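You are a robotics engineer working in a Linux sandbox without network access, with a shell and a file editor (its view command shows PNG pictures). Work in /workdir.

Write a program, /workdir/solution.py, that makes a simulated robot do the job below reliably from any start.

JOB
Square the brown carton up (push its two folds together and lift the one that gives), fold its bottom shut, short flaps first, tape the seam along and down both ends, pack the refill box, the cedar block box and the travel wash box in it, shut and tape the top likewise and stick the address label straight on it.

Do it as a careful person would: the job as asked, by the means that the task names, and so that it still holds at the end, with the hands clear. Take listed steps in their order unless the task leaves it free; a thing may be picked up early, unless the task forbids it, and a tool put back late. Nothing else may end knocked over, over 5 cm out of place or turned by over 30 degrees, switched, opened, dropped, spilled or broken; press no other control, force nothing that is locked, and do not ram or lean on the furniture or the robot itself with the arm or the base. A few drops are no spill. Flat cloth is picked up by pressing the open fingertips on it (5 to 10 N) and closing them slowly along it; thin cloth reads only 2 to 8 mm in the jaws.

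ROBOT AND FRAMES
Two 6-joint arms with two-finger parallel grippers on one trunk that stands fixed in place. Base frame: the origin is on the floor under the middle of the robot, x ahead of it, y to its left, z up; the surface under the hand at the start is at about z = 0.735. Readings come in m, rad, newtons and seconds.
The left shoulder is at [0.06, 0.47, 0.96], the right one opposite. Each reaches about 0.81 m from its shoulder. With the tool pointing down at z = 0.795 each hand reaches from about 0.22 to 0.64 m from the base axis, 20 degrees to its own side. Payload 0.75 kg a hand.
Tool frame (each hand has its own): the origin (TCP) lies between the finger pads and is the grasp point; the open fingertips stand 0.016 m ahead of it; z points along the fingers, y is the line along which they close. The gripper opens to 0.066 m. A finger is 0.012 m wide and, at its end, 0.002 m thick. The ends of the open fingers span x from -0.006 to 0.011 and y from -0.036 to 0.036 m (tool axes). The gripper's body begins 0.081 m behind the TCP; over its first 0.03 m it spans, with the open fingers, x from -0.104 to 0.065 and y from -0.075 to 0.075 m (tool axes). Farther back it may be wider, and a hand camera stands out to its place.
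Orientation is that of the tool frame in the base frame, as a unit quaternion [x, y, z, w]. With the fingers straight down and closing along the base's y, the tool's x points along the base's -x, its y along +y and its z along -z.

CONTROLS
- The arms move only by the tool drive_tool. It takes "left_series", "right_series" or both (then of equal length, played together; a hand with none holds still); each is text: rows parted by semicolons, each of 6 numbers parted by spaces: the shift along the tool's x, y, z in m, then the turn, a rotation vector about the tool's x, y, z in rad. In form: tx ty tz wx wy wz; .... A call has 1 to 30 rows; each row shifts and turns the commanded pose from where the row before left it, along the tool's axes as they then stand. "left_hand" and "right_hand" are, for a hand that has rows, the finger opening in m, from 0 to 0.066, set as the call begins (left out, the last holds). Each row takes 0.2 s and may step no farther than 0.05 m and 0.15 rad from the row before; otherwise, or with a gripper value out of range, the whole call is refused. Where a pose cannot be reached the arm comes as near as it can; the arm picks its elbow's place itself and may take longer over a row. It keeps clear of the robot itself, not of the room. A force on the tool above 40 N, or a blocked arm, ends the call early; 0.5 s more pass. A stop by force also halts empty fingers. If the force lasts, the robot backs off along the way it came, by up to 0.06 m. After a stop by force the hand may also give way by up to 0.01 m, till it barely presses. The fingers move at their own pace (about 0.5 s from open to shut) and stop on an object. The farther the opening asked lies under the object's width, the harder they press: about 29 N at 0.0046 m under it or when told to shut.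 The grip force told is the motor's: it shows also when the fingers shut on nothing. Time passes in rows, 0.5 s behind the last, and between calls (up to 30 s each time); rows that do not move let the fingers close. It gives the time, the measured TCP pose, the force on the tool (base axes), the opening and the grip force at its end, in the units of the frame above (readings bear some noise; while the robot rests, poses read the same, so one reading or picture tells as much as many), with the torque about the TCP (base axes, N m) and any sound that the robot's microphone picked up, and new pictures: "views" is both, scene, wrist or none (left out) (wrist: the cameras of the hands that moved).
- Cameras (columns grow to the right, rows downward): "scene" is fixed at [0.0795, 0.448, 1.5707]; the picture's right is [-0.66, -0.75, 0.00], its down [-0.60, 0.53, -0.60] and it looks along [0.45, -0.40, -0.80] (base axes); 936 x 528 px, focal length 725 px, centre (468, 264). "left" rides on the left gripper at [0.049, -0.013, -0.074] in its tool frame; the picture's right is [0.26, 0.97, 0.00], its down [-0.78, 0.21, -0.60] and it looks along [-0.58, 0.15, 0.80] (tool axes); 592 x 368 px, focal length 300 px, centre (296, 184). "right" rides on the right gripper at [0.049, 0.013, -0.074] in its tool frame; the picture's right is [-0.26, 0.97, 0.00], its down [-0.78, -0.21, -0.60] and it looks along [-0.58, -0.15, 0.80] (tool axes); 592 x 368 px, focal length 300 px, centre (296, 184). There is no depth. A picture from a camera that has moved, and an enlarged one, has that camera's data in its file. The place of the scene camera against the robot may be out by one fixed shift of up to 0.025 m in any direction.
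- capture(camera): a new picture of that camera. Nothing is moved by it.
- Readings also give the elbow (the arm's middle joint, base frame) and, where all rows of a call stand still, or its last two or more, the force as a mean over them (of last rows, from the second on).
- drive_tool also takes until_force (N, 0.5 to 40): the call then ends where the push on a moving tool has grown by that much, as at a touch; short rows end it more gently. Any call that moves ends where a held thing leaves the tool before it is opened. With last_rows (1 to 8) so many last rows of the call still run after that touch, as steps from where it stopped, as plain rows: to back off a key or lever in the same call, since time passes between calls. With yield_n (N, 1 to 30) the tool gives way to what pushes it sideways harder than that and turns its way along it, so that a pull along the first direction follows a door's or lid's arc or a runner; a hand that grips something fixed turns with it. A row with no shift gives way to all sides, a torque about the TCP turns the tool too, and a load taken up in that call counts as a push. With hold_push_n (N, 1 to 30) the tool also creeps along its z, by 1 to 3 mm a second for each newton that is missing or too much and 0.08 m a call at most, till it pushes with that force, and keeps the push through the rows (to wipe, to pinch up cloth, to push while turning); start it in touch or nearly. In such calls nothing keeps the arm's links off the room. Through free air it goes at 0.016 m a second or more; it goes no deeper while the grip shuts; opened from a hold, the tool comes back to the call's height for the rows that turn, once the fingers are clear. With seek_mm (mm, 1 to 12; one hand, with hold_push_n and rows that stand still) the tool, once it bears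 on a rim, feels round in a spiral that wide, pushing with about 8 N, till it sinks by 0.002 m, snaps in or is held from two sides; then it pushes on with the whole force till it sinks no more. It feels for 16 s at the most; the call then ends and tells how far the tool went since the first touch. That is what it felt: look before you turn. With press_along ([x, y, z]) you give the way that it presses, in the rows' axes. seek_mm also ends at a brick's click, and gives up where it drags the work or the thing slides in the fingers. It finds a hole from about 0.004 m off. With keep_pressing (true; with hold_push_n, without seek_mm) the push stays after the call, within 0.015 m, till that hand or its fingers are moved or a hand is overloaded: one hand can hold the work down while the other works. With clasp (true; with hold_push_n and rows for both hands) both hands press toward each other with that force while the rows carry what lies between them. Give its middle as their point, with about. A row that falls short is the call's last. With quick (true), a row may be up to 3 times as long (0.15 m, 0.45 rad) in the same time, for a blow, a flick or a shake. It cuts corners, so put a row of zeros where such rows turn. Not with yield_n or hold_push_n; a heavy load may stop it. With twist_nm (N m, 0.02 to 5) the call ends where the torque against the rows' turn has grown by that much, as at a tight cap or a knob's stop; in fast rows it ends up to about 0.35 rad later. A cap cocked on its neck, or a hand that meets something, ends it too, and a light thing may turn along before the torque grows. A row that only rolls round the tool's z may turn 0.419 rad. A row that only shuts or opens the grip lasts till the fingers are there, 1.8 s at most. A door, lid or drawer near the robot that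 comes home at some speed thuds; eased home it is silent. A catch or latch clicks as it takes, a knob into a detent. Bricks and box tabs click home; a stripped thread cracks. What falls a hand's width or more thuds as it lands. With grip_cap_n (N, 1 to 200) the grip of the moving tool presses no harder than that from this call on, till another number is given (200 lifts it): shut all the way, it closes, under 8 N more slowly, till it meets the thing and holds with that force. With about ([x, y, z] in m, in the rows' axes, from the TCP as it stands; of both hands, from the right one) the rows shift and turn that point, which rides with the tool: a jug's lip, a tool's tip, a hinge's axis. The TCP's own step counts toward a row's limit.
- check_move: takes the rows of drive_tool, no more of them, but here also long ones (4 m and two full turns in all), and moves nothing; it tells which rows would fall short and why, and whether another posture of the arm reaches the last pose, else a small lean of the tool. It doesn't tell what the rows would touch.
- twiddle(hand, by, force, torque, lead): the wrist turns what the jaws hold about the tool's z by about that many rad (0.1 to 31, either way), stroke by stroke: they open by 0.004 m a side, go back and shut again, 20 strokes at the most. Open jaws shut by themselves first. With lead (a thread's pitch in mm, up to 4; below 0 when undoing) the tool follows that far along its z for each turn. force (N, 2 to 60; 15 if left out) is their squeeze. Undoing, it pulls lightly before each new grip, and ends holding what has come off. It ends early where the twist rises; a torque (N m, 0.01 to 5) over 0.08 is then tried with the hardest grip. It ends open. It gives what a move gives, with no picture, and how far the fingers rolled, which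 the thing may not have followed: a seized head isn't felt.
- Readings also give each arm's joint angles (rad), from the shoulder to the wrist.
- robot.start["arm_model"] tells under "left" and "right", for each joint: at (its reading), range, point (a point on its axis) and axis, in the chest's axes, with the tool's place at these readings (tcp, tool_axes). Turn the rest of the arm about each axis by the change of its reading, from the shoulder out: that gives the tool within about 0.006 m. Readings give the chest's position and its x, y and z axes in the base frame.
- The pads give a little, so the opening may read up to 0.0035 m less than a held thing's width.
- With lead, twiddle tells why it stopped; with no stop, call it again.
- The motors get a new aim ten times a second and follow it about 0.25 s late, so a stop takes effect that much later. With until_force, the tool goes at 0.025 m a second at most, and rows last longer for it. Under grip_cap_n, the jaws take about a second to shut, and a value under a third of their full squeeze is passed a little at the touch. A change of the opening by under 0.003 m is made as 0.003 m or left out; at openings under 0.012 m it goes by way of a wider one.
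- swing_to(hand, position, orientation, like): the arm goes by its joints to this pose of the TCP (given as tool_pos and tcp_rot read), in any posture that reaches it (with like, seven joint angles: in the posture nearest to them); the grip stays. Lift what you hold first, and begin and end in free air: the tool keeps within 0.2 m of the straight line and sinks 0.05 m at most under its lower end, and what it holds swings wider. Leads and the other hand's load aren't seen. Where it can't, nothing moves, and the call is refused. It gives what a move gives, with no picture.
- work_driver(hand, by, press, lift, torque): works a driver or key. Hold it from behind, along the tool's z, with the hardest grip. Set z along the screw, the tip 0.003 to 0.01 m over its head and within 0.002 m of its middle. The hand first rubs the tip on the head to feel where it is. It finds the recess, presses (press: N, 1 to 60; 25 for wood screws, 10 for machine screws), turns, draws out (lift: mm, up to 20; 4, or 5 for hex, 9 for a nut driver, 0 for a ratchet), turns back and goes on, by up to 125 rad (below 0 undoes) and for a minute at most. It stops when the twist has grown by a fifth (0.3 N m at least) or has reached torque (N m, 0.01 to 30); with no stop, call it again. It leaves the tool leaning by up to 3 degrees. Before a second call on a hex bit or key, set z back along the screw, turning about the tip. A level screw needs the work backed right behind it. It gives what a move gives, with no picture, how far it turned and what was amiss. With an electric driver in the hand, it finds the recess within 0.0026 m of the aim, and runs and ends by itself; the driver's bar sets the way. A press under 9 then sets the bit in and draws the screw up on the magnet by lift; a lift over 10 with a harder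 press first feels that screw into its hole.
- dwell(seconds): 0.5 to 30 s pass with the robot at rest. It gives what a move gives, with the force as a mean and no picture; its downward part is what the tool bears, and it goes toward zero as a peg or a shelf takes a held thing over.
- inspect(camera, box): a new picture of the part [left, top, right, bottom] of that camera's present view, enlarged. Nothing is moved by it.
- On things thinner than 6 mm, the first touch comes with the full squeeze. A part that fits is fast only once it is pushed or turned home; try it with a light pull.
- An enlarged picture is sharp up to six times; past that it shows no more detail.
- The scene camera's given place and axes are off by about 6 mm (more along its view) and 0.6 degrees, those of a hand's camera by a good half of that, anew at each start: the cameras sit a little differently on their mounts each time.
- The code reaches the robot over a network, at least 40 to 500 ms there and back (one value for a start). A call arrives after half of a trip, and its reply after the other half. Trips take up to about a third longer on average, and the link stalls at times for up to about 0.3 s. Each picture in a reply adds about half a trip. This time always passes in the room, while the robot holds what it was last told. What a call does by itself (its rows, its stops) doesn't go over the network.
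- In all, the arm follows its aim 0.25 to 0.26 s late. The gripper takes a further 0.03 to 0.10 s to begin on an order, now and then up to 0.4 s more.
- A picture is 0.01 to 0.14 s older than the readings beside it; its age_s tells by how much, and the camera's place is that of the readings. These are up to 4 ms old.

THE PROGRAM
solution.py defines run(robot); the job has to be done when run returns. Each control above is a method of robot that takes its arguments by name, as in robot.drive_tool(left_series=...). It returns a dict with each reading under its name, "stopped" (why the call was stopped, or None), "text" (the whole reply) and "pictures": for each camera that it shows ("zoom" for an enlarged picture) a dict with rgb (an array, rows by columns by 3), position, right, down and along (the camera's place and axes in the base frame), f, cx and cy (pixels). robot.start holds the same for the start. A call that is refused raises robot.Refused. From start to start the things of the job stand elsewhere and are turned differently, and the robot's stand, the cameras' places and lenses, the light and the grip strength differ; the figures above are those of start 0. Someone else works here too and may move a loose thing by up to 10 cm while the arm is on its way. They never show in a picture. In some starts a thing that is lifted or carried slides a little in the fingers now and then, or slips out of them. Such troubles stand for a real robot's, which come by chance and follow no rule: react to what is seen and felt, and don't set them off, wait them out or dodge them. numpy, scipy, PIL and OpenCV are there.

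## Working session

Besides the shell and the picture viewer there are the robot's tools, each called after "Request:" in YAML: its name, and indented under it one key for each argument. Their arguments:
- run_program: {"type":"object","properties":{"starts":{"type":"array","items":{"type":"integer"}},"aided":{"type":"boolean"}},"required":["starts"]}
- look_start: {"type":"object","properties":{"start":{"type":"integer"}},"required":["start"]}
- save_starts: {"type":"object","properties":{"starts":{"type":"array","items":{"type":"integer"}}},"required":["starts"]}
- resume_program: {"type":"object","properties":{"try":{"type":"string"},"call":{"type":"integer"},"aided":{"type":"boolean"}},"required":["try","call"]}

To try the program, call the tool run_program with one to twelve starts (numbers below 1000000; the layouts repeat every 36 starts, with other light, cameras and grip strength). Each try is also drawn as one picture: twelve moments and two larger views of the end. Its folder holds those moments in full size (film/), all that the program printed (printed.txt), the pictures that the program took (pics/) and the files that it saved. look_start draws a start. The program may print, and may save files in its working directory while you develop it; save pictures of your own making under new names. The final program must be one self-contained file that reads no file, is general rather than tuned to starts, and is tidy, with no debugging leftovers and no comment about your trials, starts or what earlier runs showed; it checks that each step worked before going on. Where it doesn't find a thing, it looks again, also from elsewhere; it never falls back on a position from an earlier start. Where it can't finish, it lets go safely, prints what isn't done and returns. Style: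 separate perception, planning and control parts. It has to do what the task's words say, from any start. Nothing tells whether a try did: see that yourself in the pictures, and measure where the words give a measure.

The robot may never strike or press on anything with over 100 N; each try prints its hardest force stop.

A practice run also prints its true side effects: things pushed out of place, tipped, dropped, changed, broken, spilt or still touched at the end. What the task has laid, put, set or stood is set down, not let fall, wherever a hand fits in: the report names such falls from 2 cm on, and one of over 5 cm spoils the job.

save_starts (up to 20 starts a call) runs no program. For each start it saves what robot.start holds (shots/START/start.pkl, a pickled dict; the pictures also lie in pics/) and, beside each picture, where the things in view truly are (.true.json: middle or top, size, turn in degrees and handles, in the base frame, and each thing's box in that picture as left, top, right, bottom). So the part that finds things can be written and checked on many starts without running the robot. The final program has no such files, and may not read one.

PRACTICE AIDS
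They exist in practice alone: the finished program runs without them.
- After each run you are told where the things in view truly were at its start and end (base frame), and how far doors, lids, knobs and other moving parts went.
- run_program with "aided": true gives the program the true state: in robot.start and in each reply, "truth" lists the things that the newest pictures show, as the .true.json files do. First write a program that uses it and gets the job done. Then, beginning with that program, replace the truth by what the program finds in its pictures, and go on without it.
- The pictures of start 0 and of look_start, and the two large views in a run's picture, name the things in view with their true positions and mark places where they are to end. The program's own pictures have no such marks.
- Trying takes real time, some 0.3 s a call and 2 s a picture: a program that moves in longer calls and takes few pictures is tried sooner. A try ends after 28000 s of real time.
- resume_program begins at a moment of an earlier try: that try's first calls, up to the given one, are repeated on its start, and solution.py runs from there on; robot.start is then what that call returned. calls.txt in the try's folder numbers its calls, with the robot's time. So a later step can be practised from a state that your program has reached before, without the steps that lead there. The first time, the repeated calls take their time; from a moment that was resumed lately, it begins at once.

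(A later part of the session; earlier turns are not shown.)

```bash
cd /workdir; cat dev/steps.py
```

```text
from lib import *
def square(b,amax=142):
    c=b.truth['c']; C=A(c['centre']); C[2]=TZ; ex=Rz(rad(c['yaw']))@X
    Rr=chis(-ex,25,-X); o=ex*np.cos(rad(25))-Z*np.sin(rad(25))
    L=lambda x,z,th=25: at(C+x*ex+z*Z,chis(ex,th,-X)); R=lambda x,z: at(C+x*ex+z*Z-0.033*o,Rr)
    b.swing('left',*L(-0.128,0.06)); b.swing('right',*R(0.274,0.06))
    b.go(L(-0.128,0.015),R(0.274,0.015),lg=0,rg=0.066); b.settle('left'); b.settle('right')
    b.go(L(-0.128,-0.002),R(0.274,-0.001),v=0.005)
    rt=lambda: tip(b,'right')+0.033*o
    zl=tip(b,'left')[2]-TZ; zr=rt()[2]-TZ; print('touch',zl,zr,b.force('left')[2],b.force('right')[2])
    b.go(L(-0.126,zl+0.0025),R(0.272,zr+0.008),v=0.005); b.settle('left',tol=0.0007); b.settle('right',tol=0.0007)
    b.go(L(-0.112,zl+0.0025),R(0.260,zr+0.008),v=0.005)
    b.go(b.aim['left'],b.aim['right'],lF=10*ex,rF=-10*ex,hold=3)
    gap=lambda: (rt()-tip(b,'left'))@ex
    print('z',tip(b,'left')[2]-TZ-zl,rt()[2]-TZ-zr,gap())
    b.go(b.aim['left'],R(0.257,zr+0.048),v=0.005)
    for F in (14,18,22,25):
        d=unit(ex+0.11*Z)
        b.go(b.aim['left'],b.aim['right'],lF=F*d,rF=-F*d,hold=6); snap(b,f"F{F} {b.force('left')@ex:.0f} {b.force('right')@ex:.0f} gap {gap():.4f}")
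        if b.truth['c left wall']['now']>8: break
    else: return False
    rtip=lambda a,hx: (hx+0.15*np.cos(rad(a)),zr+0.003+0.15*np.sin(rad(a)))
    def step(al,F,P=0):
        ls,rs=[],[]
        for a in al:
            hx=0.26-0.15*max(np.cos(rad(a)),0)
            ls.append(L(hx-0.222,zl+0.0025,max(25,a-48))); rs.append(R(*rtip(a,hx)))
        d=unit((0.22+0.15*np.cos(rad(a)))*ex+0.15*np.sin(rad(a))*Z)
        b.go(ls,rs,lF=F*d,rF=-F*d-P*Z,v=0.012); b.rep('left',a); b.rep('right'); snap(b)
    step([20,25,30],11); step(range(35,61,5),9); step(range(65,86,5),6); step([90,96],5,7)
    b.mv('left',[L(-0.01,0.02,48),L(-0.09,0.1,40),L(-0.2,0.25,25)],F=0*Z); snap(b)
    for al,F in ((range(100,121,5),-3*ex-8*Z),(list(range(125,amax,5))+[amax],-1*ex-5*Z)):
        b.mv('right',[R(*rtip(a,0.26)) for a in al],F=F,v=0.01); b.rep('right',al[-1]); snap(b)
    b.mv('right',[R(*(A(rtip(a,0.26))+[0.0,0.005])) for a in range(amax,84,-5)],F=0*Z,v=0.01)
    b.by('right',0.08*Z+0.05*ex); snap(b)
    return True

def pinch_pose(Hh,ex,pitch,eta=28,depth=0.022,back=0):
    a0=np.cross(Z,ex); a=a0*np.cos(rad(pitch))-Z*np.sin(rad(pitch)); e=rad(eta)
    z=np.cos(e)*a+np.sin(e)*ex; R=frame(z,x=-np.cos(e)*ex+np.sin(e)*a)
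    return (Hh-a*(0.075-depth)-z*back,R)
def standing(b):
    """centre on the table, long axis (towards right wall), cross axis (towards the far side)"""
    c=b.truth['c']; ex=Rz(rad(c['yaw']))@X; C=(A(c['centre'])+A(b.truth['c back wall']['centre']))/2; C[2]=TZ
    return C,ex,np.cross(Z,ex)
def arc(hinge,inw,r,a,off=0.003):
    a=rad(a); return hinge+r*(Z*np.cos(a)+inw*np.sin(a))+off*(Z*np.sin(a)-inw*np.cos(a))
def flap_pinch(hinge,inw,a,xdir,eta=0,depth=0.022,back=0):
    """pinch on a flap folded inward by a; the tool leans by eta towards xdir (its +x side)"""
    f=Z*np.cos(rad(a))+inw*np.sin(rad(a)); s=np.cross(Z,inw); s=s*np.sign(s@xdir)
    z=-f*np.cos(rad(eta))-s*np.sin(rad(eta))
    return (hinge+f*(0.075-depth)-z*back,frame(z,x=s))
def lean(inw,th,side,eta):
    """closing axis in the plane of inw and Z, leaning outward by th and towards side (tool +x) by eta"""
    R=chis(inw,th,side); return R@Ry(-rad(eta))
def short_flaps(b,C,ex,zh,amax=122,xs=None):
    ey=np.cross(Z,ex); inw={'left':ex,'right':-ex}; w=0.04
    def P(h,r,a,off,th):
        o=inw[h]*np.cos(rad(th))+Z*np.sin(rad(th))
        return at(arc(C-inw[h]*0.1115+zh*Z,inw[h],r,a,off)+w/2*o,lean(inw[h],th,-ey*SG[h],ETA[h]))
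    ETA={'left':0,'right':np.interp(ex[0],[0.5,0.8],[0,10])}
    for h in H: jm(b,h,P(h,0.15,0,0.015,0))
    b.go(P('left',0.10,0,0.015,0),P('right',0.10,0,0.015,0),lg=w,rg=w)
    b.go(P('left',0.052,0,0.015,0),P('right',0.052,0,0.015,0))
    for h in H: b.settle(h)
    r=lambda a: np.interp(a,[0,70,110],[0.052,0.052,0.043]); th=lambda a: np.interp(a,[10,100],[0,48])
    for al in ((0,10,20),(30,40,50),(60,70,80,90),(100,110),(amax,)):
        F=np.interp(al[-1],[0,60],[2,5]); n=lambda h: F*(inw[h]*np.cos(rad(al[-1]))-Z*np.sin(rad(al[-1])))
        b.go(*[[P(h,r(a),a,0.002,th(a)) for a in al] for h in H],v=0.01,lF=n('left'),rF=n('right'))
        b.rep('left',al[-1]); b.rep('right'); snap(b)
        if b.truth['c left wall']['now']<70: return False
    b.go(*[[P(h,0.045,a,0.008,48) for a in (100,80,60)]+[P(h,0.09,0,0.02,30)] for h in H],v=0.015,lF=0*Z,rF=0*Z); snap(b)
    return True
def squeeze(b,C,ex,zh,depth=0.035,w=0.016):
    ey=np.cross(Z,ex); inw={'left':ex,'right':-ex}; ETA={'left':0,'right':8}
    def P(h,x,z): return at(C-inw[h]*(0.1115-x)+(zh+z)*Z+0.012*ey,lean(inw[h],0,-ey*SG[h],ETA[h]))
    b.go(*[P(h,0.0,0.085) for h in H],lg=0.066,rg=0.066)
    b.go(*[P(h,0.007,0.045) for h in H])
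    for h in H: b.settle(h)
    b.go(*[P(h,0.007,-depth) for h in H],v=0.012); snap(b)
    b.go(*[b.aim[h] for h in H],lg=w,rg=w,hold=4); b.rep('left',w); b.rep('right'); b.call('dwell',seconds=1); snap(b)
    b.go(*[b.aim[h] for h in H],lg=0.066,rg=0.066,hold=2)
    b.go(*[P(h,0.007,0.085) for h in H],v=0.02); snap(b)
def end_pinch(C,ex,zh,side,a,eta=70,back=0,over=0.021,r=0.05):
    ey=np.cross(Z,ex); f=Z*np.cos(rad(a))-side*ey*np.sin(rad(a)); e=rad(eta)
    z=np.sin(e)*ex-np.cos(e)*f
    return at(C+side*0.0765*ey+zh*Z-(0.11-over)*ex+r*f-back*z,frame(z,x=f))
def crease(b,C,ex,zh,side,amax=76):
    P=lambda a,back=0: end_pinch(C,ex,zh,side,a,back=back)
    b.mv('left',P(0,0.05),g=0.04); b.settle('left'); b.mv('left',P(0),v=0.02); b.mv('left',P(0),g=0,hold=4); snap(b)
    b.mv('left',[P(a) for a in (10,20,30,40)],w=0.08); b.rep('left'); snap(b)
    b.mv('left',[P(a) for a in (50,60,70,amax)],w=0.08,hold=8); b.rep('left'); snap(b)
    b.mv('left',[P(a) for a in (65,55,45)],w=0.08); b.mv('left',P(45),g=0.025,hold=2); b.mv('left',P(45,0.06)); snap(b)
def press_pose(C,ex,z,s,eta=30):
    return at(C+z*Z+s*ex,lean(-np.cross(Z,ex),0,-ex,eta))
def side_hold(C,ex,z,s=0.02,y=0.058,th=45):
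    ey=np.cross(Z,ex); return at(C+s*ex+y*ey+z*Z,frame(-ey*np.sin(rad(th))-Z*np.cos(rad(th)),x=Z))
def takegun(b):
    g=b.truth['red tape gun']; c=A(g['centre']); gx=Rz(rad(g['yaw']))@X; gy=np.cross(Z,gx); th=35
    z=-Z*np.cos(rad(th))+gx*np.sin(rad(th)); R=frame(z,x=gx); p=c-0.058*gx-0.017*gy+0.008*z
    jm(b,'right',(p+0.25*Z,R))
    b.mv('right',(p+0.09*Z,R),g=0.055); b.settle('right')
    b.mv('right',(p,R),v=0.02); b.settle('right')
    b.mv('right',(p,R),g=0.0,hold=5); b.x['pick']=(p,R)
    b.pay['right']=(5.0,R.T@(c+0.01*gx-p),np.zeros(3))
    b.mv('right',[(p+0.04*Z,R),(p+0.3*Z-0.05*Y,R)],v=0.02,hold=5,views='scene'); b.rep('right'); gstate(b); gun_in_tool(b)
def putgun(b):
    p,R=b.x['pick']
    jm(b,'right',[(p+0.33*Z-0.04*Y,R)]); b.mv('right',[(p+0.09*Z-0.02*Y,R),(p+0.05*Z,R)],v=0.02); b.settle('right')
    b.pay['right']=(2.0,)+b.pay['right'][1:]
    b.mv('right',(p,R),v=0.008)
    b.pay['right']=(0,np.zeros(3),np.zeros(3))
    b.mv('right',(p,R),g=0.055,hold=3); b.mv('right',[(p+0.06*Z-0.01*Y,R),(p+0.3*Z-0.04*Y,R)]); snap(b); print(b.truth['red tape gun'])
def tape(b,C,ex,zt):
    u=-ex; ey=np.cross(Z,ex); B=A([u,ey,Z])
    G=lambda s,z,g: gpose(b,C+s*ex+(zt+z)*Z,u,g)
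    def est(): r=rollerpos(b)-C; return A([r@ex,r@ey,r[2]-zt])
    def mv(s,z,g,see=False,v=0.008,**k):
        r=b.mv('right',G(s,z,g),v=v,w=0.06,**k); n=r['text'].count('rip,')+('rip' in ''.join(l for l in r['text'].split('\n') if 'heard' in l))
        if see: b.zoom(C+(zt+0.05)*Z,0.3)
        print(b.n,f'{s:.3f} {z:.3f} {g:.0f} est',np.round(est()*1000).astype(int),'P',np.round(B@push(b,'right')),'F',np.round(-B@b.force('right')),gtrue(b,C,ex,zt) if see else ''); return n
    jm(b,"right",[G(0.13,0.08,10),G(0.15,0.03,20)]); b.settle("right"); mv(0.15,-0.045,32,True,v=0.02)
    s=0.12; mv(s,-0.045,32,F=4*u)
    while s>0.085:
        s-=0.005
        if mv(s,-0.045,32): break
    s-=0.006; mv(s,-0.045,32,True); s0=est()[0]
    for z in np.r_[-0.025,-0.005,0.005:0.05:0.005]:
        mv(s,z,32)
        if est()[0]<s0-0.01: break
    s=est()[0]+0.005; mv(s,z,25,True,F=0*u); z0=z
    while z>z0-0.06:
        z-=0.005
        if mv(s,z,25): break
    z=z0-0.042; mv(s,z,25,True)
    mv(0.065,z,18,F=2*u); mv(0.045,z,10,True)
    b.by('left',0.03*Z-0.03*ex,F=0*Z,v=0.015)
    jm(b,'left',[side_hold(C,ex,zt+0.04,-0.05,0.09),side_hold(C,ex,zt+0.02)]); b.settle('left')
    b.mv('left',side_hold(C,ex,zt+0.004),v=0.01); b.mv('left',side_hold(C,ex,zt+0.004),F=-15*Z,hold=2); snap(b)
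    for s,dz,g in ((0.02,0,0),(-0.005,0.003,-10),(-0.03,0.005,-20),(-0.055,0.007,-30),(-0.075,0.007,-33)): mv(s,z+dz,g,g==-33)
    z+=0.007; top=est()[2]
    while s>-0.15:
        s-=0.008; mv(s,z,-33)
        if est()[2]<top-0.008: break
    mv(s-0.003,z-0.003,-48,True,F=0*u); z-=0.003
    b.mv('left',[side_hold(C,ex,zt+0.02),side_hold(C,ex,zt+0.015,0.02,0.0)],F=0*Z); b.settle('left')
    b.mv('left',side_hold(C,ex,zt+0.004,0.02,0.0),v=0.01); b.mv('left',b.aim['left'],F=-22*Z,hold=2); snap(b)
    s+=0.02; s1=s+0.05
    while s<s1:
        s+=0.007
        if mv(s,z,-52): break
    mv(s+0.004,z,-52,True)
    for dz in (0.015,0.03,0.045,0.06): mv(s+0.004,z-dz,-55,dz in (0.03,0.06))
    for s,g in ((-0.12,-48),(-0.14,-40),(-0.16,-32),(-0.18,-25)): mv(s,z-0.05,g,v=0.012)
    b.mv('right',[G(-0.18,0.05,-10),G(-0.02,0.13,0)],v=0.02); snap(b)
def cpose(b,tag=''):
    o=[]
    for n in ('c','c back wall','c left wall','c right wall','c front top flap','c back top flap','c front bottom flap','c back bottom flap'):
        t=b.truth.get(n)
        if t and t['at']==b.n: o.append(''.join(w[0] for w in n.split())+str(t['centre']))
    print('    ',tag,' '.join(o))
def flip(b,C,ex,C2,ex2,sgn=1,F=12,h0=0.12,pitch={'left':10,'right':10},r0={'left':88,'right':-92},turn=183):
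    def P(h,t,z,a,out=0.0):
        e=Rz(t*np.arctan2(np.cross(ex,ex2)[2],ex@ex2))@ex; ey=np.cross(Z,e); c=C+(C2-C)*t+z*Z
        n=ey*SG[h]; p=rad(pitch[h])
        return at(c-(0.078+out)*n,frame(n*np.cos(p)-Z*np.sin(p),x=-Z)@Rz(SG[h]*sgn*rad(a+r0[h])))
    if b is None: return P
    ey=np.cross(Z,ex); ey2=np.cross(Z,ex2); h1=0.2095-h0
    jm(b,'left',P('left',0,h0+0.14,0,0.05),g=0.0); jm(b,'right',P('right',0,h0+0.2,0,0.02),g=0.0,flip=True); snap(b)
    b.go(*[P(h,0,h0,0,0.015) for h in H]); [b.settle(h) for h in H]
    b.go(*[P(h,0,h0,0) for h in H],v=0.008); b.go(*[P(h,0,h0,0) for h in H],lF=-F*ey,rF=F*ey,hold=4); pass
    b.go(*[P(h,0,0.2,0) for h in H],v=0.02); pass
    for al in np.linspace(0,turn,19)[1:].reshape(3,6):
        b.go(*[[P(h,a/turn,0.2,a) for a in al] for h in H],w=0.12,lF=-F*ey2,rF=F*ey2)
    b.go(*[P(h,1,h1+0.02,turn) for h in H],v=0.02); snap(b); cpose(b)
    b.go(*[P(h,1,h1-0.014,turn) for h in H],v=0.008,lF=-6*ey2,rF=6*ey2); snap(b); cpose(b)
    b.go(*[P(h,1,h1-0.012,turn,0.005) for h in H],lF=0*Z,rF=0*Z,hold=2); b.go(*[[P(h,1,h1+0.03,turn,0.015),P(h,1,0.3,turn,0.03)] for h in H]); snap(b); cpose(b)
def upright(b):
    C,ex,ey=standing(b); return C,-ex,-ey

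def ok(h,p,R,m=0.012):
    if np.linalg.norm(p-R[:,2]*L3-SH[h])>0.605-m: return False
    q=ik(h,p,R); return q is not None and (q>QLO+0.1).all() and (q<QHI-0.1).all() and q[4]>0.25
def box_grasp(c,a,th,ph,off):
    R=tool(a,th)@Rx(rad(ph)); p=A([c[0],c[1],TZ+0.014+0.012*abs(np.sin(rad(ph)))])-off*a
    return at(p,R)
def grab(b,h,name,th0,off):
    t=b.truth[name]; c=A(t['centre']); best=None
    for sg in (1,-1):
        a=sg*Rz(rad(t['yaw']))@X
        for th in np.r_[th0,-15:51:5]:
            for ph in range(-20,21,5):
                p,R=box_grasp(c,a,th,ph,off); cost=abs(th-th0)+2*abs(ph)
                if ok(h,p,R) and ok(h,p+0.07*Z,R,0.004):
                    cost+=abs(ik(h,p,R)[5])
                    if best is None or cost<best[0]: best=(cost,th,ph,p,R)
    _,th,ph,p,R=best; print('grab',name,th,ph)
    jm(b,h,(p+0.07*Z,R),g=0.066); b.settle(h); b.mv(h,(p,R),v=0.02); b.settle(h); b.mv(h,(p,R),g=0,hold=4); b.rep(h)
    b.mv(h,(p+0.07*Z,R),v=0.02); return th,ph
def boxes(b,C,ex):
    ey=np.cross(Z,ex)
    for n in ('refill box','cedar block box','travel wash box'):
        t=b.truth[n]; d=A(t['centre'])-C
        if t['at']==b.n: print('    ',n,np.round([d@ex,d@ey,d[2]],3),t['yaw']-round(deg(np.arctan2(ex[1],ex[0]))),t['tilt'])
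def insert(b,h,th,sr,zfloor,w,psi=-31,th_in=12):
    C,ex,ey=upright(b)
    def P(ps,th,s,z):
        R=tool(Rz(rad(ps))@ex,th); return (C+s*ex+z*Z+R[:,2]*0.091,R)   # z: height of the rail's middle
    sg=np.sign(psi); zr=lambda tipz,th: tipz+0.107*np.cos(rad(th)); tm=max(th,th_in); sm=max(sr,-0.02)
    jm(b,h,[(lambda p,R:(p-0.04*ex+0.17*ey,R))(*P(40*sg,th_in,-0.02,0.385)),P(40*sg,th_in,-0.02,0.385)])
    b.mv(h,P(40*sg,th_in,-0.02,0.24)); b.settle(h); b.call('capture',camera=h)
    r=b.mv(h,P(40*sg,th_in,-0.02,0.197),v=0.01,until_force=8); b.rep(h,'rail')
    if r['stopped']: return False
    b.mv(h,P(psi,tm,sm,0.197),w=0.06)
    r=b.mv(h,P(psi,tm,sm,max(0.16,zr(zfloor+0.03,tm))),v=0.01,until_force=8); b.rep(h,'d405')
    if r['stopped']: return False
    b.mv(h,P(psi,th,sr,zr(zfloor+0.03,th)),v=0.01,w=0.06)
    r=b.mv(h,P(psi,th,sr,zr(zfloor+0.012,th)),v=0.005); b.rep(h,'down'); snap(b); boxes(b,C,ex)
    b.mv(h,b.aim[h],g=w+0.012,hold=2)
    b.mv(h,[P(psi,th,sr,zr(zfloor+0.05,th)),P(psi,tm,sm,0.2),P(psi,tm,sm,0.36)],v=0.015); b.call('capture',camera=h)
    b.by(h,0.2*Y-0.05*X); snap(b); boxes(b,*upright(b)[:2]); return True
def stage(b,h,name,spot,th):
    a=unit((spot-SH[h])*[1,1,0]); p,R=box_grasp(spot,a,th,0,0)
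    b.by(h,0.05*Z-0.06*unit((b.aim[h][0]-SH[h])*[1,1,0])); jm(b,h,(p+0.08*Z,R)); b.mv(h,(p,R),v=0.01); b.mv(h,(p,R),g=0.066,hold=2); b.mv(h,(p+0.12*Z,R)); snap(b); print(b.truth[name])

def long_flaps(b,C,ex,zh,get):
    b.mv('right',(A([0.36,-0.30,1.08]),b.aim['right'][1]))
    b.by('left',-0.06*ex+0.08*Z)
    p,R=end_pinch(C,ex,zh,-1,0,back=0.07)
    jm(b,'left',[(p+0.14*Z,R),(p,R)])
    crease(b,C,ex,zh,-1)
    C,ex,ey=get(b)
    jm(b,'left',end_pinch(C,ex,zh,1,0,back=0.07))
    crease(b,C,ex,zh,1)
    C,ex,ey=get(b); b.x['carton']=(C,ex)
    b.by('left',0.05*Z,g=0.066)
    R=lambda eta: frame(np.sin(rad(eta))*ex-np.cos(rad(eta))*Z,x=ex)
    b.mv('left',[at(C+(zh+0.09)*Z-0.12*ex,R(45)),at(C+(zh+0.07)*Z-0.02*ex,R(35))]); b.settle('left')
    b.mv('left',at(C+(zh+0.02)*Z-0.02*ex,R(35)),v=0.015,F=-6*Z); snap(b)
    b.mv('left',at(C+(zh+0.007)*Z-0.02*ex,R(35)),v=0.01,F=-16*Z); b.rep('left'); snap(b)
def hold_R(ex,eta=35): return frame(np.sin(rad(eta))*ex-np.cos(rad(eta))*Z,x=ex)
def capture(b,C,ex,zh):
    ey=np.cross(Z,ex); R=hold_R(ex)
    def Rp(a,r=0.048,th=None):
        th=np.interp(a,[30,85],[35,15]) if th is None else th
        return at(arc(C-0.075*ey+0.055*ex+zh*Z,ey,r,a,0.003),lean(ey,th,-ex,-12))
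    L=lambda y,z: at(C+(zh+z)*Z-0.025*ex+y*ey,R)
    b.by('left',0.05*Z,g=0.066)
    b.mv('left',[at(C+(zh+0.1)*Z-0.12*ex,hold_R(ex,45)),L(0.016,0.08)],w=0.1)
    p,Rr=Rp(10); jm(b,'right',[(p+0.12*Z,Rr),(p+0.01*Z,Rr)],g=0.0)
    for h in H: b.settle(h)
    b.go(L(0.016,0.07),Rp(25)); snap(b)
    b.go([L(0.016,0.06),L(0.016,0.048)],[Rp(42),Rp(55)],v=0.01,lF=-2*Z,rF=-3*Z+1*ey); snap(b)
    b.go([L(0.013,0.035),L(0.01,0.02)],[Rp(70),Rp(80)],v=0.01,lF=-6*Z,rF=-7*Z); snap(b)
    b.go(L(0.005,0.007),Rp(86),v=0.01,lF=-10*Z,rF=-8*Z); snap(b)
    b.go(L(0.003,0.007),(Rp(86)[0]+0.02*Z,Rp(86)[1]),v=0.01,lF=-16*Z,rF=0*Z); b.by('right',0.12*Z-0.05*ey); b.rep('left'); snap(b)
```

```bash
cd /workdir; cat dev/lib.py
```

```text
import numpy as np, json, pickle
from scipy.spatial.transform import Rotation as Rot
np.set_printoptions(precision=4,suppress=True,linewidth=200)
TZ=0.735
A=np.array
def unit(v):
    v=np.asarray(v,float); return v/np.linalg.norm(v)
def Rx(a): c,s=np.cos(a),np.sin(a); return A([[1,0,0],[0,c,-s],[0,s,c]])
def Ry(a): c,s=np.cos(a),np.sin(a); return A([[c,0,s],[0,1,0],[-s,0,c]])
def Rz(a): c,s=np.cos(a),np.sin(a); return A([[c,-s,0],[s,c,0],[0,0,1]])
def rv(v): return Rot.from_rotvec(v).as_matrix()
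def logR(R): return Rot.from_matrix(R).as_rotvec()
rad=np.radians; deg=np.degrees
def frame(z,y=None,x=None):
    z=unit(z)
    if y is not None:
        y=np.asarray(y,float); y=unit(y-z*(y@z)); x=np.cross(y,z)
    else:
        x=np.asarray(x,float); x=unit(x-z*(x@z)); y=np.cross(z,x)
    return np.column_stack([x,y,z])
DOWN=np.diag([-1.,1,-1])
SH={'left':A([0.06,0.47,0.96]),'right':A([0.06,-0.47,0.96])}
SG={'left':-1,'right':1}
L1,A1,L2,L3=0.3059,0.1958,0.3,0.1997
QLO=A([-3.054,-1.815,0.035,-3.054,-1.8326,-3.054]); QHI=A([3.054,1.2217,3.1067,3.054,2.199,3.054])
def fk(h,q):
    s=SG[h]; R0=Rz(s*q[0])
    e=SH[h]+R0@Ry(q[1]+A1)@A([0,0,L1]); R2=R0@Ry(q[1]+q[2]); w=e+R2[:,2]*L2
    R=R2@Rz(s*q[3])@Ry(q[4])@Rz(s*q[5])
    return w+R[:,2]*L3,R,e,w
def ik(h,p,R,flip=False):
    s=SG[h]; d=p-R[:,2]*L3-SH[h]; az=np.arctan2(d[1],d[0]); r=np.hypot(d[0],d[1]); D=np.hypot(r,d[2])
    c=(D*D-L1*L1-L2*L2)/(2*L1*L2)
    if abs(c)>1: return None
    b=np.arccos(c); a=np.arctan2(r,d[2])-np.arctan2(L2*np.sin(b),L1+L2*c)
    q1=a-A1; q2=b+A1
    M=(Rz(az)@Ry(q1+q2)).T@R
    q4=np.arccos(np.clip(M[2,2],-1,1)); q3=np.arctan2(M[1,2],M[0,2]); q5=np.arctan2(M[2,1],-M[2,0])
    if flip:
        q4=-q4; q3=(q3+2*np.pi)%(2*np.pi)-np.pi; q5=(q5+2*np.pi)%(2*np.pi)-np.pi
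    return A([s*az,q1,q2,s*q3,q4,s*q5])
def proj(p,X):
    d=np.asarray(X,float)-p['position']; z=d@p['along']
    return np.stack([p['cx']+p['f']*(d@p['right'])/z,p['cy']+p['f']*(d@p['down'])/z],-1)
def ray(p,uv):
    uv=np.asarray(uv,float)
    return p['along']+np.multiply.outer((uv[...,0]-p['cx'])/p['f'],p['right'])+np.multiply.outer((uv[...,1]-p['cy'])/p['f'],p['down'])
def onz(p,uv,z):
    d=ray(p,uv); return p['position']+d*((z-p['position'][2])/d[...,2])[...,None]
def loadpic(f):
    from PIL import Image
    p={k:(A(v) if isinstance(v,list) else v) for k,v in json.load(open(f[:-4]+'.json')).items()}
    p['rgb']=A(Image.open(f).convert('RGB')); return p
H=('left','right')
KQ=A([78,400,160,80,110,20.])
FRIC=A([4.5,12.5,8,2.8,2.2,4.5])*1e-3
def sag(h,q):
    reach=L1*np.sin(q[1]+A1)+L2*np.sin(q[1]+q[2])
    return A([0,15+52*(reach-0.45),8,0,4,0])*1e-3
def ikn(h,p,R,near):
    best=None
    for fl in (False,True):
        q=ik(h,p,R,fl)
        if q is None: raise ValueError(f'unreachable {h} {p}')
        if best is None or np.abs(q-near)[3:].sum()<np.abs(best-near)[3:].sum(): best=q
    return best
def jac(h,q):
    p,R,_,_=fk(h,q); J=np.zeros((6,6))
    for j in range(6):
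        d=q.copy(); d[j]+=1e-5; p2,R2,_,_=fk(h,d); J[:,j]=np.r_[p2-p,logR(R2@R.T)]/1e-5
    return J
class Bot:
    def __init__(s,robot,state=None):
        s.robot=robot; s.r=dict(robot.start); s.truth={}; s.n=0; s.take(robot.start)
        s.scene=(robot.start.get('pictures') or {}).get('scene')
        s.aim={}; s.cmd={}; s.dir={}; s.bias={}; s.qa={}; s.hist={}; s.load={h:np.zeros(3) for h in H}; s.pay={h:(0,np.zeros(3),np.zeros(3)) for h in H}; s.x={}
        if state:
            f,n=state; st=pickle.load(open(f'/workdir/runs/{f}/hist.pkl','rb')); s.hist={k:v for k,v in st.items() if k<=n}
            s.n=n; s.aim,s.cmd,s.dir,s.bias,s.qa,s.truth,r,s.scene,s.load=st[n][:9]; s.r=dict(r,**s.r)
            if len(st[n])>9: s.pay,s.x=st[n][9:]
            return
        for h in H:
            p,_=s.pose(h); q=s.qm(h,s.q(h)); s.cmd[h]=(fk(h,q-sag(h,q)*0.8)[0],DOWN); s.aim[h]=s.pose(h); s.qa[h]=q
            s.dir[h]=np.zeros(6); s.bias[h]=np.zeros(6)
    def save(s):
        import copy
        sc=s.scene and {k:v for k,v in s.scene.items() if k!='rgb'}
        s.hist[s.n]=copy.deepcopy((s.aim,s.cmd,s.dir,s.bias,s.qa,s.truth,{k:v for k,v in s.r.items() if k not in('pictures','text','truth','arm_model')},sc,s.load,s.pay,s.x))
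        pickle.dump(s.hist,open('hist.pkl','wb'))
    def take(s,r):
        s.r.update(r)
        for t in r.get('truth') or []: s.truth[t['name'].replace('brown carton','c')]=dict(t,at=s.n)
        return r
    def call(s,name,**k):
        s.n+=1
        r=s.take(getattr(s.robot,name)(**k)); s.save()
        for l in r['text'].split('\n'):
            if 'sound' in l or 'heard' in l or 'reach' in l: print('   !!',s.n,l)
        return r
    def pose(s,h): return A(s.r[h+'_tool_pos']),Rot.from_quat(s.r[h+'_tcp_rot']).as_matrix()
    def q(s,h): return np.delete(A(s.r[h+'_joint angles']),2)
    def qm(s,h,near=None): return ikn(h,*s.pose(h),s.q(h))
    def force(s,h): return A(s.r[h+'_wrist_force'])
    def rep(s,h,tag=''):
        p,R=s.pose(h); cp,cR=s.aim[h]
        print(f"#{s.n} {tag} {h[0]} p{np.round(p,3)} e{np.round((p-cp)*1000).astype(int)} er{np.round(deg(logR(R@cR.T)),1)} F{np.round(s.force(h)).astype(int)} T{A(s.r[h+'_ft_torque'])} w{s.r[h+'_grip_width']} g{s.r[h+'_grasp_force']:.0f} {'STOP' if s.r['stopped'] else ''}")
    def comp(s,h,q,d,F=None):
        F=s.load[h] if F is None else F
        R=fk(h,q)[1]; wt,com,pt=s.pay[h]
        W=np.r_[F+wt*Z,np.cross(R@pt,F)+np.cross(R@com,wt*Z)]
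        return fk(h,q+FRIC*d-sag(h,q)+s.bias[h]+(jac(h,q).T@W/KQ if W.any() else 0))[:2]
    def swing(s,h,p,R,flip=False):
        q=ik(h,A(p,float),R,flip); d=np.sign(q-s.q(h)); cp,cR=s.comp(h,q,d)
        r=s.call('swing_to',hand=h,position=[float(x) for x in cp],orientation=Rot.from_matrix(cR).as_quat().tolist(),like=[float(x) for x in np.insert(q,2,0)])
        s.cmd[h]=(cp,cR); s.aim[h]=(A(p,float),R); s.qa[h]=q; s.dir[h]=d; s.save(); return r
    def go(s,left=None,right=None,v=0.03,w=0.12,lg=None,rg=None,views='none',hold=0,lF=None,rF=None,**k):
        """left/right: lists of (p,R) waypoints, equal length"""
        way={h:([x] if isinstance(x,tuple) else x) for h,x in (('left',left),('right',right)) if x is not None}
        cur={h:s.aim[h] for h in way}; seq={h:[] for h in way}
        for i in range(len(next(iter(way.values())))):
            n=1
            for h in way:
                p,R=way[h][i]; n=max(n,np.linalg.norm(p-cur[h][0])/v,np.linalg.norm(logR(cur[h][1].T@R))/w)
            n=int(np.ceil(n-1e-6))
            for h in way:
                p,R=way[h][i]; p0,R0=cur[h]; om=logR(R0.T@R)
                seq[h]+=[(p0+(p-p0)*j/n,R0@rv(om*j/n)) for j in range(1,n+1)]
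                cur[h]=(A(p,float),R)
        plan={}
        for h in way:
            seq[h]+=[seq[h][-1]]*hold
            q0,d=s.qa[h],s.dir[h]; plan[h]=[]
            F0=s.load[h]; F1={'left':lF,'right':rF}[h]; F1=F0 if F1 is None else A(F1,float); s.load[h]=F1
            for i,(p,R) in enumerate(seq[h]):
                q=ikn(h,p,R,q0)
                if (q<QLO).any() or (q>QHI).any() or np.abs(q-q0).max()>0.6: raise ValueError(f'limit {h} {p} {q} {q0}')
                d=np.clip(d+np.clip((q-q0)/0.002,-1,1),-1,1); q0=q
                plan[h].append(((p,R),q,d,s.comp(h,q,d,F0+(F1-F0)*(i+1)/len(seq[h]))))
        N=len(next(iter(seq.values())))
        for a in range(0,N,30):
            kw=dict(k); old={}
            for h in way:
                p0,R0=s.cmd[h]; rows=[]; old[h]=[(s.aim[h],s.qa[h],s.dir[h],s.cmd[h])]+plan[h][a:a+30]
                for _,_,_,(p,R) in plan[h][a:a+30]:
                    if np.linalg.norm(p-p0)>0.049 or np.linalg.norm(logR(R0.T@R))>0.149: print('LONG ROW',np.linalg.norm(p-p0),np.linalg.norm(logR(R0.T@R)))
                    rows.append(' '.join('%.6f'%x for x in np.r_[R0.T@(p-p0),logR(R0.T@R)])); p0,R0=p,R
                kw[h+'_series']='; '.join(rows); s.aim[h],s.qa[h],s.dir[h],s.cmd[h]=old[h][-1]
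            if lg is not None: kw['left_hand']=lg
            if rg is not None: kw['right_hand']=rg
            r=s.call('drive_tool',views=views if a+30>=N else 'none',**kw)
            if 'out of reach' in r['text']:
                print(r['text'][:900])
                for h in way:
                    if h+' hand out of reach' in r['text']: s.cmd[h]=s.pose(h); s.aim[h]=s.pose(h); s.qa[h]=s.qm(h); s.dir[h]=np.zeros(6)
                s.save()
            if r['stopped']:
                import re
                if 'as was asked' not in r['stopped']: print('STOP',r['stopped'])
                m=re.search(r'row (\d+)',r['stopped']); i=int(m.group(1)) if m else len(old[h])-1
                for h in way:
                    (pa,Ra),(pb,Rb)=old[h][i-1][3],old[h][i][3]; pm=s.pose(h)[0]; L=np.linalg.norm(pb-pa)
                    s.cmd[h]=(pa+(pb-pa)*((pm-pa)@(pb-pa))/L**2 if L>1e-5 else pb,Rb)
                    if 'now the measured' in r['text']: s.cmd[h]=s.pose(h)
                    s.aim[h]=(pm,old[h][i][0][1]); s.qa[h]=ikn(h,*s.aim[h],s.q(h)); s.dir[h]=np.zeros(6); s.load[h]=np.zeros(3)
                s.save()
                break
        return r
    def settle(s,h,n=2,tol=0.0015):
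        for i in range(n):
            if np.linalg.norm(s.pose(h)[0]-s.aim[h][0])<tol: break
            e=s.qa[h]-s.qm(h); big=np.abs(e)>0.002; same=np.sign(e)*s.dir[h]>0.5
            s.bias[h]=s.bias[h]+np.clip(np.where(big,e*np.where(same,0.9,0.6),0),-0.03,0.03)
            s.dir[h]=np.where(big,np.sign(e),s.dir[h])
            s.mv(h,s.aim[h])
    def mv(s,h,way,g=None,F=None,**k):
        return s.go(**{h:way,h[0]+'g':g,h[0]+'F':F},**k)
    def by(s,h,d,**k):
        return s.mv(h,(s.aim[h][0]+d,s.aim[h][1]),**k)
    def zoom(s,X,radius,cam='scene'):
        p=s.scene
        c=proj(p,X); m=radius*p['f']/((A(X)-p['position'])@p['along'])
        b=[max(0,c[0]-m*1.3),max(0,c[1]-m*.75),min(935,c[0]+m*1.3),min(527,c[1]+m*.75)]
        return s.call('inspect',camera=cam,box=[int(x) for x in b])
import builtins
_log=open('log.txt','w') if 'runs' in __import__('os').getcwd() else None
def print(*a,**k):
    builtins.print(*a,**k,file=_log,flush=True)
def cstate(b,tag=''):
    now=b.n; o=[]
    for n,t in b.truth.items():
        if t['at']!=now: continue
        if n=='c': o.append(f"C{t['centre']} y{t['yaw']} t{t['tilt']}")
        elif n.startswith('c ') and 'now' in t and abs(t['now'])>0.3: o.append(''.join(w[0] for w in n.split()[1:])+f"={t['now']:.1f}")
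    print(f'  #{b.n}',tag,' '.join(sorted(o)))
def snap(b,tag=''):
    r=b.call('capture',camera='scene'); b.scene=r['pictures']['scene']; cstate(b,tag); return r
Z=A([0,0,1.]); X=A([1.,0,0]); Y=A([0,1.,0])
if _log is None: print=builtins.print

def tool(inw,th): return frame(inw*np.sin(rad(th))-Z*np.cos(rad(th)),x=-inw*np.cos(rad(th))-Z*np.sin(rad(th)))
def at(tip,R): return (tip-R[:,2]*0.016,R)
def gstate(b,tag='',h='right'):
    g=b.truth['red tape gun']
    if g['at']!=b.n: print('  gun not seen'); return
    p,R=b.pose(h)
    print(f"  #{b.n} {tag} gun c{g['centre']} y{g['yaw']} t{g['tilt']} | tool: c{np.round(R.T@(A(g['centre'])-p),3)} h{np.round(R.T@(A(g['handles'][0])-p),3)}")

ROLLER=A([0.1415,-0.051,0]); BLADE=A([0.130,-0.0265,0])
def gun_in_tool(b,h='right'):
    g=b.truth['red tape gun']; p,R=b.pose(h); c=R.T@(A(g['centre'])-p); hd=R.T@(A(g['handles'][0])-p)
    gy=A([0,-1.,0]); gx=c-hd; gx[1]=0; gx=unit(gx)
    Rg=np.column_stack([gx,gy,np.cross(gx,gy)]); c[1]=-0.017
    b.x['gun']=(c,Rg); b.pay[h]=(5.0,c+Rg@A([0.01,0,0]),c+Rg@ROLLER); b.save()
    print('  gun in tool',c,'theta',deg(np.arctan2(gx[2],gx[0])))
def gpose(b,roller,u,gam):
    c,Rg=b.x['gun']; g=rad(gam); gx=-Z*np.cos(g)+u*np.sin(g); gy=-u*np.cos(g)-Z*np.sin(g)
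    R=np.column_stack([gx,gy,np.cross(gx,gy)])@Rg.T
    return (roller-R@(c+Rg@ROLLER),R)
def rollerpos(b,h='right'):
    c,Rg=b.x['gun']; p,R=b.pose(h); return p+R@(c+Rg@ROLLER)
def pickgun(b):
    g=b.truth['red tape gun']; c=A(g['centre']); ex=Rz(rad(g['yaw']))@X; ey=np.cross(Z,ex); th=35
    z=-Z*np.cos(rad(th))+ex*np.sin(rad(th)); R=frame(z,x=ex); p=c-0.058*ex-0.017*ey+0.008*z
    b.swing('right',p+0.09*Z,R); b.settle('right'); b.mv('right',(p,R),g=0.055,v=0.02); b.settle('right')
    b.mv('right',(p,R),g=0.0,hold=5); b.x['pick']=(p,R)
    b.pay['right']=(5.0,R.T@(c+0.01*ex-p),np.zeros(3))
    b.mv('right',(p+0.2*Z,R),v=0.02,hold=5,views='scene'); b.rep('right'); gstate(b); gun_in_tool(b)
def look(b,h,X,radius):
    cam={'left':(A([0.049,-0.013,-0.074]),A([0.26,0.97,0]),A([-0.78,0.21,-0.60]),A([-0.58,0.15,0.80])),'right':(A([0.049,0.013,-0.074]),A([-0.26,0.97,0]),A([-0.78,-0.21,-0.60]),A([-0.58,-0.15,0.80]))}[h]
    p,R=b.pose(h); P=dict(position=p+R@cam[0],right=R@cam[1],down=R@cam[2],along=R@cam[3],f=300,cx=296,cy=184)
    c=proj(P,X); m=radius*300/((A(X)-P['position'])@P['along'])
    return b.call('inspect',camera=h,box=[int(x) for x in (max(0,c[0]-m*1.25),max(0,c[1]-m*.78),min(591,c[0]+m*1.25),min(367,c[1]+m*.78))])
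def chis(inw,th,xdir):
    """closed fingers as chisel pointing down and towards inw; tool x near xdir"""
    s=np.cross(Z,inw); return frame(inw*np.sin(rad(th))-Z*np.cos(rad(th)),x=s*np.sign(s@xdir))
def tip(b,h):
    p,R=b.pose(h); return p+0.016*R[:,2]
def jpath(b,h,way,flip=False):
    q0=b.qa[h]; out=[]
    for p,R in ([way] if isinstance(way,tuple) else way):
        q=ik(h,A(p,float),R,flip)
        if q is None or (q<QLO).any() or (q>QHI).any(): raise ValueError(f'jm {h} {p} {q}')
        n=max(1,int(np.ceil(np.abs(q-q0).max()/0.01))); last=fk(h,q0)[:2]; ql=q0
        for j in range(1,n+1):
            qq=q0+(q-q0)*j/n; c=fk(h,qq)[:2]
            if j==n or np.linalg.norm(c[0]-last[0])>0.026 or np.linalg.norm(logR(last[1].T@c[1]))>0.095 or np.abs(qq-ql).max()>0.12: out.append(c); last=c; ql=qq
        q0=q
    return out
def jm(b,h,way,g=None,flip=False,**k): return b.mv(h,jpath(b,h,way,flip),g=g,v=0.04,w=0.13,**k)
CAMS={'left':(A([0.049,-0.013,-0.074]),A([0.26,0.97,0]),A([-0.78,0.21,-0.60]),A([-0.58,0.15,0.80])),'right':(A([0.049,0.013,-0.074]),A([-0.26,0.97,0]),A([-0.78,-0.21,-0.60]),A([-0.58,-0.15,0.80]))}
def campose(h,eye,target,up=Z,v=90):
    c,r,d,a=CAMS[h]; w=unit(a+d*(v-184)/300); R=frame(A(target)-eye,x=up)@frame(w,x=-d).T
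    return (A(eye)-R@c,R)
def gtrue(b,C,ex,zt):
    g=b.truth['red tape gun']; u=-ex; ey=np.cross(Z,ex); d=A(g['centre'])-A(g['handles'][0])
    ga=np.arctan2(d@u,-d[2])+np.arctan2(0.017,0.0935); ro=np.arcsin(d@ey/0.0935)
    gx=unit((-Z*np.cos(ga)+u*np.sin(ga))*np.cos(ro)+ey*np.sin(ro)); gy=-u*np.cos(ga)-Z*np.sin(ga)
    r=A(g['centre'])+0.1415*gx-0.051*gy-C
    return f"true gam {deg(ga):.1f} roll {deg(ro):.1f} roller {np.round([r@ex,r@ey,r[2]-zt],4)} seen {g['at']==b.n}"
def push(b,h):
    """force that the hand's working point puts on its surroundings, from the joints' deflection"""
    q=b.qa[h]; J=jac(h,q); R=fk(h,q)[1]; r=R@b.pay[h][2]
    Jp=J[:3]+np.cross(J[3:].T,r).T; M=Jp.T/KQ[:,None]/FRIC[:,None]
    return b.load[h]+np.linalg.lstsq(M,(q-b.qm(h))/FRIC,rcond=None)[0]
```

```bash
cd /workdir; for r in 026 028 033 039 041 066 068 069 071 073 075 076; do echo "=== $r"; cat runs/${r}_start26/solution.py | cut -c1-260; done
```

```text
=== 026
import sys; sys.path.insert(0,'/workdir/dev')
from lib import *
from steps import *
def run(robot):
    b=Bot(robot)
    square(b)
=== 028
import sys; sys.path.insert(0,'/workdir/dev')
from lib import *
from steps import *
def run(robot):
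    b=Bot(robot,('026_start26',36))
    c=b.truth['c']; ex=Rz(rad(c['yaw']))@X; Hh=A(b.truth['c back bottom flap']['pivot']); print(Hh)
    b.swing('right',A([0.28,-0.42,1.08]),DOWN)
    H0=Hh-0.012*Z
    p,R=pinch_pose(H0,ex,15,back=0.06)
    print(ik('left',p,R),ik('left',p,R,True))
    b.swing('left',p+0.03*Z,R,FL); b.mv('left',(p,R),g=0.066); b.settle('left')
    b.mv('left',pinch_pose(H0,ex,15),v=0.02); snap(b)
    b.mv('left',pinch_pose(Hh,ex,15),g=0,hold=5); b.rep('left'); snap(b)
    e1=Rz(rad(55))@-Y; spot=A([0.37,-0.05,TZ]); Hf=spot+0.0765*np.cross(Z,e1)+0.206*Z
    b.mv('left',pinch_pose(Hh+0.11*Z,ex,42),v=0.015); snap(b)
    e2=unit(ex+e1); Hm=A([*(Hh+Hf)[:2]/2,Hh[2]+0.125])
    b.mv('left',pinch_pose(Hm,e2,60),v=0.015,w=0.08); snap(b)
    Hm=A([*Hf[:2],Hh[2]+0.125])
    b.mv('left',pinch_pose(Hm,e1,80),v=0.015,w=0.08); snap(b)
    b.mv('left',pinch_pose(Hm-0.01*Z,e1,97),v=0.015,w=0.08); snap(b)
    b.mv('left',pinch_pose(Hf+0.02*Z,e1,97),v=0.01); snap(b)
    b.mv('left',pinch_pose(Hf,e1,90),v=0.005); b.rep('left'); snap(b)
    b.mv('left',b.aim['left'],g=0.03,hold=3)
    b.mv('left',pinch_pose(Hf,e1,90,back=0.07)); snap(b)
FL=False
=== 033
import sys; sys.path.insert(0,'/workdir/dev')
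from lib import *
from steps import *
def run(robot):
    b=Bot(robot,('028_start26',58))
    C,ex,ey=standing(b)
    if not short_flaps(b,C,ex,0.2025): return
    C,ex,ey=standing(b)
    long_flaps(b,C,ex,0.2065)
=== 039
import sys; sys.path.insert(0,'/workdir/dev')
from lib import *
from steps import *
def run(robot):
    b=Bot(robot,('038_start26',83))
    C,ex,ey=standing(b)
    b.go(*[b.aim[h] for h in H],lg=0.016,rg=0.016,hold=4); b.call('dwell',seconds=1.5); snap(b)
    b.go(*[b.aim[h] for h in H],lg=0.066,rg=0.066,hold=2)
    b.go(*[(b.aim[h][0]+0.115*Z,b.aim[h][1]) for h in H],v=0.02); snap(b)
    C,ex,ey=standing(b)
    long_flaps(b,C,ex,0.2065)
=== 041
import sys; sys.path.insert(0,'/workdir/dev')
from lib import *
from steps import *
def run(robot):
    b=Bot(robot,('039_start26',89)); zh=0.2065
    C,ex,ey=standing(b)
    b.mv('right',(A([0.36,-0.30,1.08]),b.aim['right'][1]))
    b.by('left',-0.06*ex+0.08*Z)
    p,R=end_pinch(C,ex,zh,-1,0,back=0.07)
    jm(b,'left',[(p+0.14*Z,R),(p,R)])
    crease(b,C,ex,zh,-1)
    C,ex,ey=standing(b)
    jm(b,'left',end_pinch(C,ex,zh,1,0,back=0.07))
    crease(b,C,ex,zh,1)
    C,ex,ey=standing(b); b.x['carton']=(C,ex)
    b.by('left',0.05*Z,g=0.066)
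    R=lambda eta: frame(np.sin(rad(eta))*ex-np.cos(rad(eta))*Z,x=ex)
    b.mv('left',[at(C+(zh+0.09)*Z-0.12*ex,R(45)),at(C+(zh+0.07)*Z-0.02*ex,R(35))]); b.settle('left')
    b.mv('left',at(C+(zh+0.02)*Z-0.02*ex,R(35)),v=0.015,F=-6*Z); snap(b)
    b.mv('left',at(C+(zh+0.007)*Z-0.02*ex,R(35)),v=0.01,F=-16*Z); b.rep('left'); snap(b)
=== 066
import sys; sys.path.insert(0,'/workdir/dev')
from lib import *
from steps import *
def run(robot):
    b=Bot(robot,('054_start26',243)); h='left'
    C,ex,ey=standing(b)
    b.by('right',0.14*Z-0.05*Y)
    flip(b,C,ex,A([0.35,-0.005,TZ]),ex)
    b.by('right',0.05*Z-0.05*Y); jm(b,'right',(A([0.3,-0.45,1.05]),DOWN))
    jm(b,h,(A([0.4,0.3,1.05]),DOWN)); snap(b)
=== 068
import sys; sys.path.insert(0,'/workdir/dev')
from lib import *
from steps import *
def run(robot):
    b=Bot(robot,('066_start26',269)); h='left'
    grab(b,h,'refill box',-5,-0.025); b.by(h,0.2*Z)
    if not insert(b,h,-5,-0.022,0.008,0.046): return
    th,ph=grab(b,h,'travel wash box',22,0.008)
    stage(b,h,'travel wash box',A([0.46,0.33,TZ]),th)
    grab(b,h,'travel wash box',22,0.008); b.by(h,0.15*Z)
    if not insert(b,h,22,0.012,0.008,0.044): return
    grab(b,h,'cedar block box',15,0.0); b.by(h,0.1*Z-0.1*X)
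    if not insert(b,h,15,-0.028,0.048,0.05): return
=== 069
import sys; sys.path.insert(0,'/workdir/dev')
from lib import *
from steps import *
def run(robot):
    b=Bot(robot,('068_start26',357))
    C,ex,ey=upright(b); print(b.q('right'),b.q('left'))
    short_flaps(b,C,ex,0.1295)
    C,ex,ey=upright(b)
    squeeze(b,C,ex,0.1295)
    C,ex,ey=upright(b)
    long_flaps(b,C,ex,0.1335,upright)
=== 071
import sys; sys.path.insert(0,'/workdir/dev')
from lib import *
from steps import *
def run(robot):
    b=Bot(robot,('069_start26',419))
    C,ex,ey=upright(b); p,R=b.pose('left'); b.swing('left',p+0.01*Z,R); b.rep('left')
    capture(b,C,ex,0.1335)
    t=b.truth['address label']; print(t, b.truth['label feeder']); c=A(t['centre']); f=np.cross(Z,Rz(rad(t['yaw']))@X)
    for eye,tg in ((c-0.2*f+0.16*Z-0.05*Y,c-0.03*f),(c-0.09*f+0.09*Z-0.14*Y,c-0.04*f)):
        jm(b,'right',campose('right',eye,tg,v=110),g=0.066); b.call('capture',camera='right'); look(b,'right',c-0.03*f,0.07)
=== 073
import sys; sys.path.insert(0,'/workdir/dev')
from lib import *
from steps import *
def run(robot):
    b=Bot(robot,('072_start26',451))
    C,ex,ey=upright(b)
    b.mv('left',(b.aim['left'][0]-0.012*ey+0.004*Z,b.aim['left'][1]),F=-8*Z); b.by('left',-0.004*Z,F=-16*Z); b.rep('left')
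    takegun(b)
    tape(b,C,ex,0.1365)
    b.by('left',0.05*Z+0.1*ey,F=0*Z)
    putgun(b)
=== 075
import sys; sys.path.insert(0,'/workdir/dev')
from lib import *
from steps import *
def run(robot):
    b=Bot(robot,('074_start26',551)); h='right'
    t=b.truth['address label']; c=A(t['centre']); f=np.cross(Z,Rz(rad(t['yaw']))@X); s=np.cross(Z,f)
    def P(d,z,pitch=15): return at(c+(d-0.057+0.009)*f+(z+0.010)*Z,frame(f*np.cos(rad(pitch))-Z*np.sin(rad(pitch)),x=-s))
    def see(tag):
        b.zoom(tip(b,h)+0.03*f,0.11); b.call('capture',camera=h); b.rep(h,tag); t=b.truth['address label']; print('   ',t['at'],t['centre'],t['yaw'],t['tilt'],t['size'],t['foot_top_z'])
    b.mv(h,P(-0.02,0.0)); b.settle(h)
    b.mv(h,P(0.015,0.0),v=0.008); b.settle(h); see('in')
    b.mv(h,P(0.015,0.0),g=0,hold=4); see('shut')
    b.mv(h,P(0.0,0.005),v=0.004); see('back')
    b.mv(h,P(-0.01,0.02),v=0.005); see('up')
    b.mv(h,P(-0.01,0.06),v=0.006); see('up2')
    b.mv(h,P(0.0,0.15),v=0.008); see('up3')
=== 076
import sys; sys.path.insert(0,'/workdir/dev')
from lib import *
from steps import *
def run(robot):
    b=Bot(robot,('075_start26',570)); h='right'
    C,ex,ey=upright(b); zt=0.137; O=C-0.037*ey+zt*Z
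    def P(s,z,pitch=28): return at(O+s*ex+z*Z,frame(-ex*np.cos(rad(pitch))-Z*np.sin(rad(pitch)),x=-ey*SGN))
    SGN=-1
    L=lambda s,z,y=0: at(O+s*ex+y*ey+z*Z,hold_R(ex,28))
    def see(tag):
        b.zoom(O+0.02*ex,0.13); b.rep(h,tag); t=b.truth['address label']; d=A(t['centre'])-O
        print('   ',t['at'],np.round([d@ex,d@ey,d[2]],4),t['yaw']-deg(np.arctan2(ex[1],ex[0])),t['tilt'],np.round(A(t['foot_top_z'])-O[2],3))
    print(b.q(h),ik(h,*P(0.02,0.1)),ik(h,*P(0.02,0.1),True))
    jm(b,h,P(0.02,0.12)); b.settle(h); see('above')
    jm(b,'left',[L(-0.12,0.15),L(-0.09,0.06)],g=0); b.call('capture',camera='left')
    b.mv(h,P(0.018,0.07),v=0.008); see('70')
    b.mv(h,[P(0.03,0.05),P(0.036,0.035)],v=0.005); see('35')
    b.mv(h,[P(0.04,0.02),P(0.04,0.013)],v=0.005); see('13'); b.call('capture',camera='left')
    b.mv('left',[L(-0.04,0.03),L(-0.04,0.002)],v=0.01); b.mv('left',b.aim['left'],F=-8*Z,hold=2); see('pressed')
    b.mv(h,b.aim[h],g=0.01,hold=2); see('open')
    b.mv(h,P(0.07,0.016),v=0.005); see('out')
    b.mv(h,(P(0.075,0.06)[0]-0.1*ey,P(0,0)[1])); see('away')
    b.mv('left',[L(0.045,0.002)],v=0.008); see('rub')
    b.mv('left',b.aim['left'],F=0*Z); b.by('left',0.08*Z-0.03*ex); see('end'); b.call('capture',camera='left')
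```

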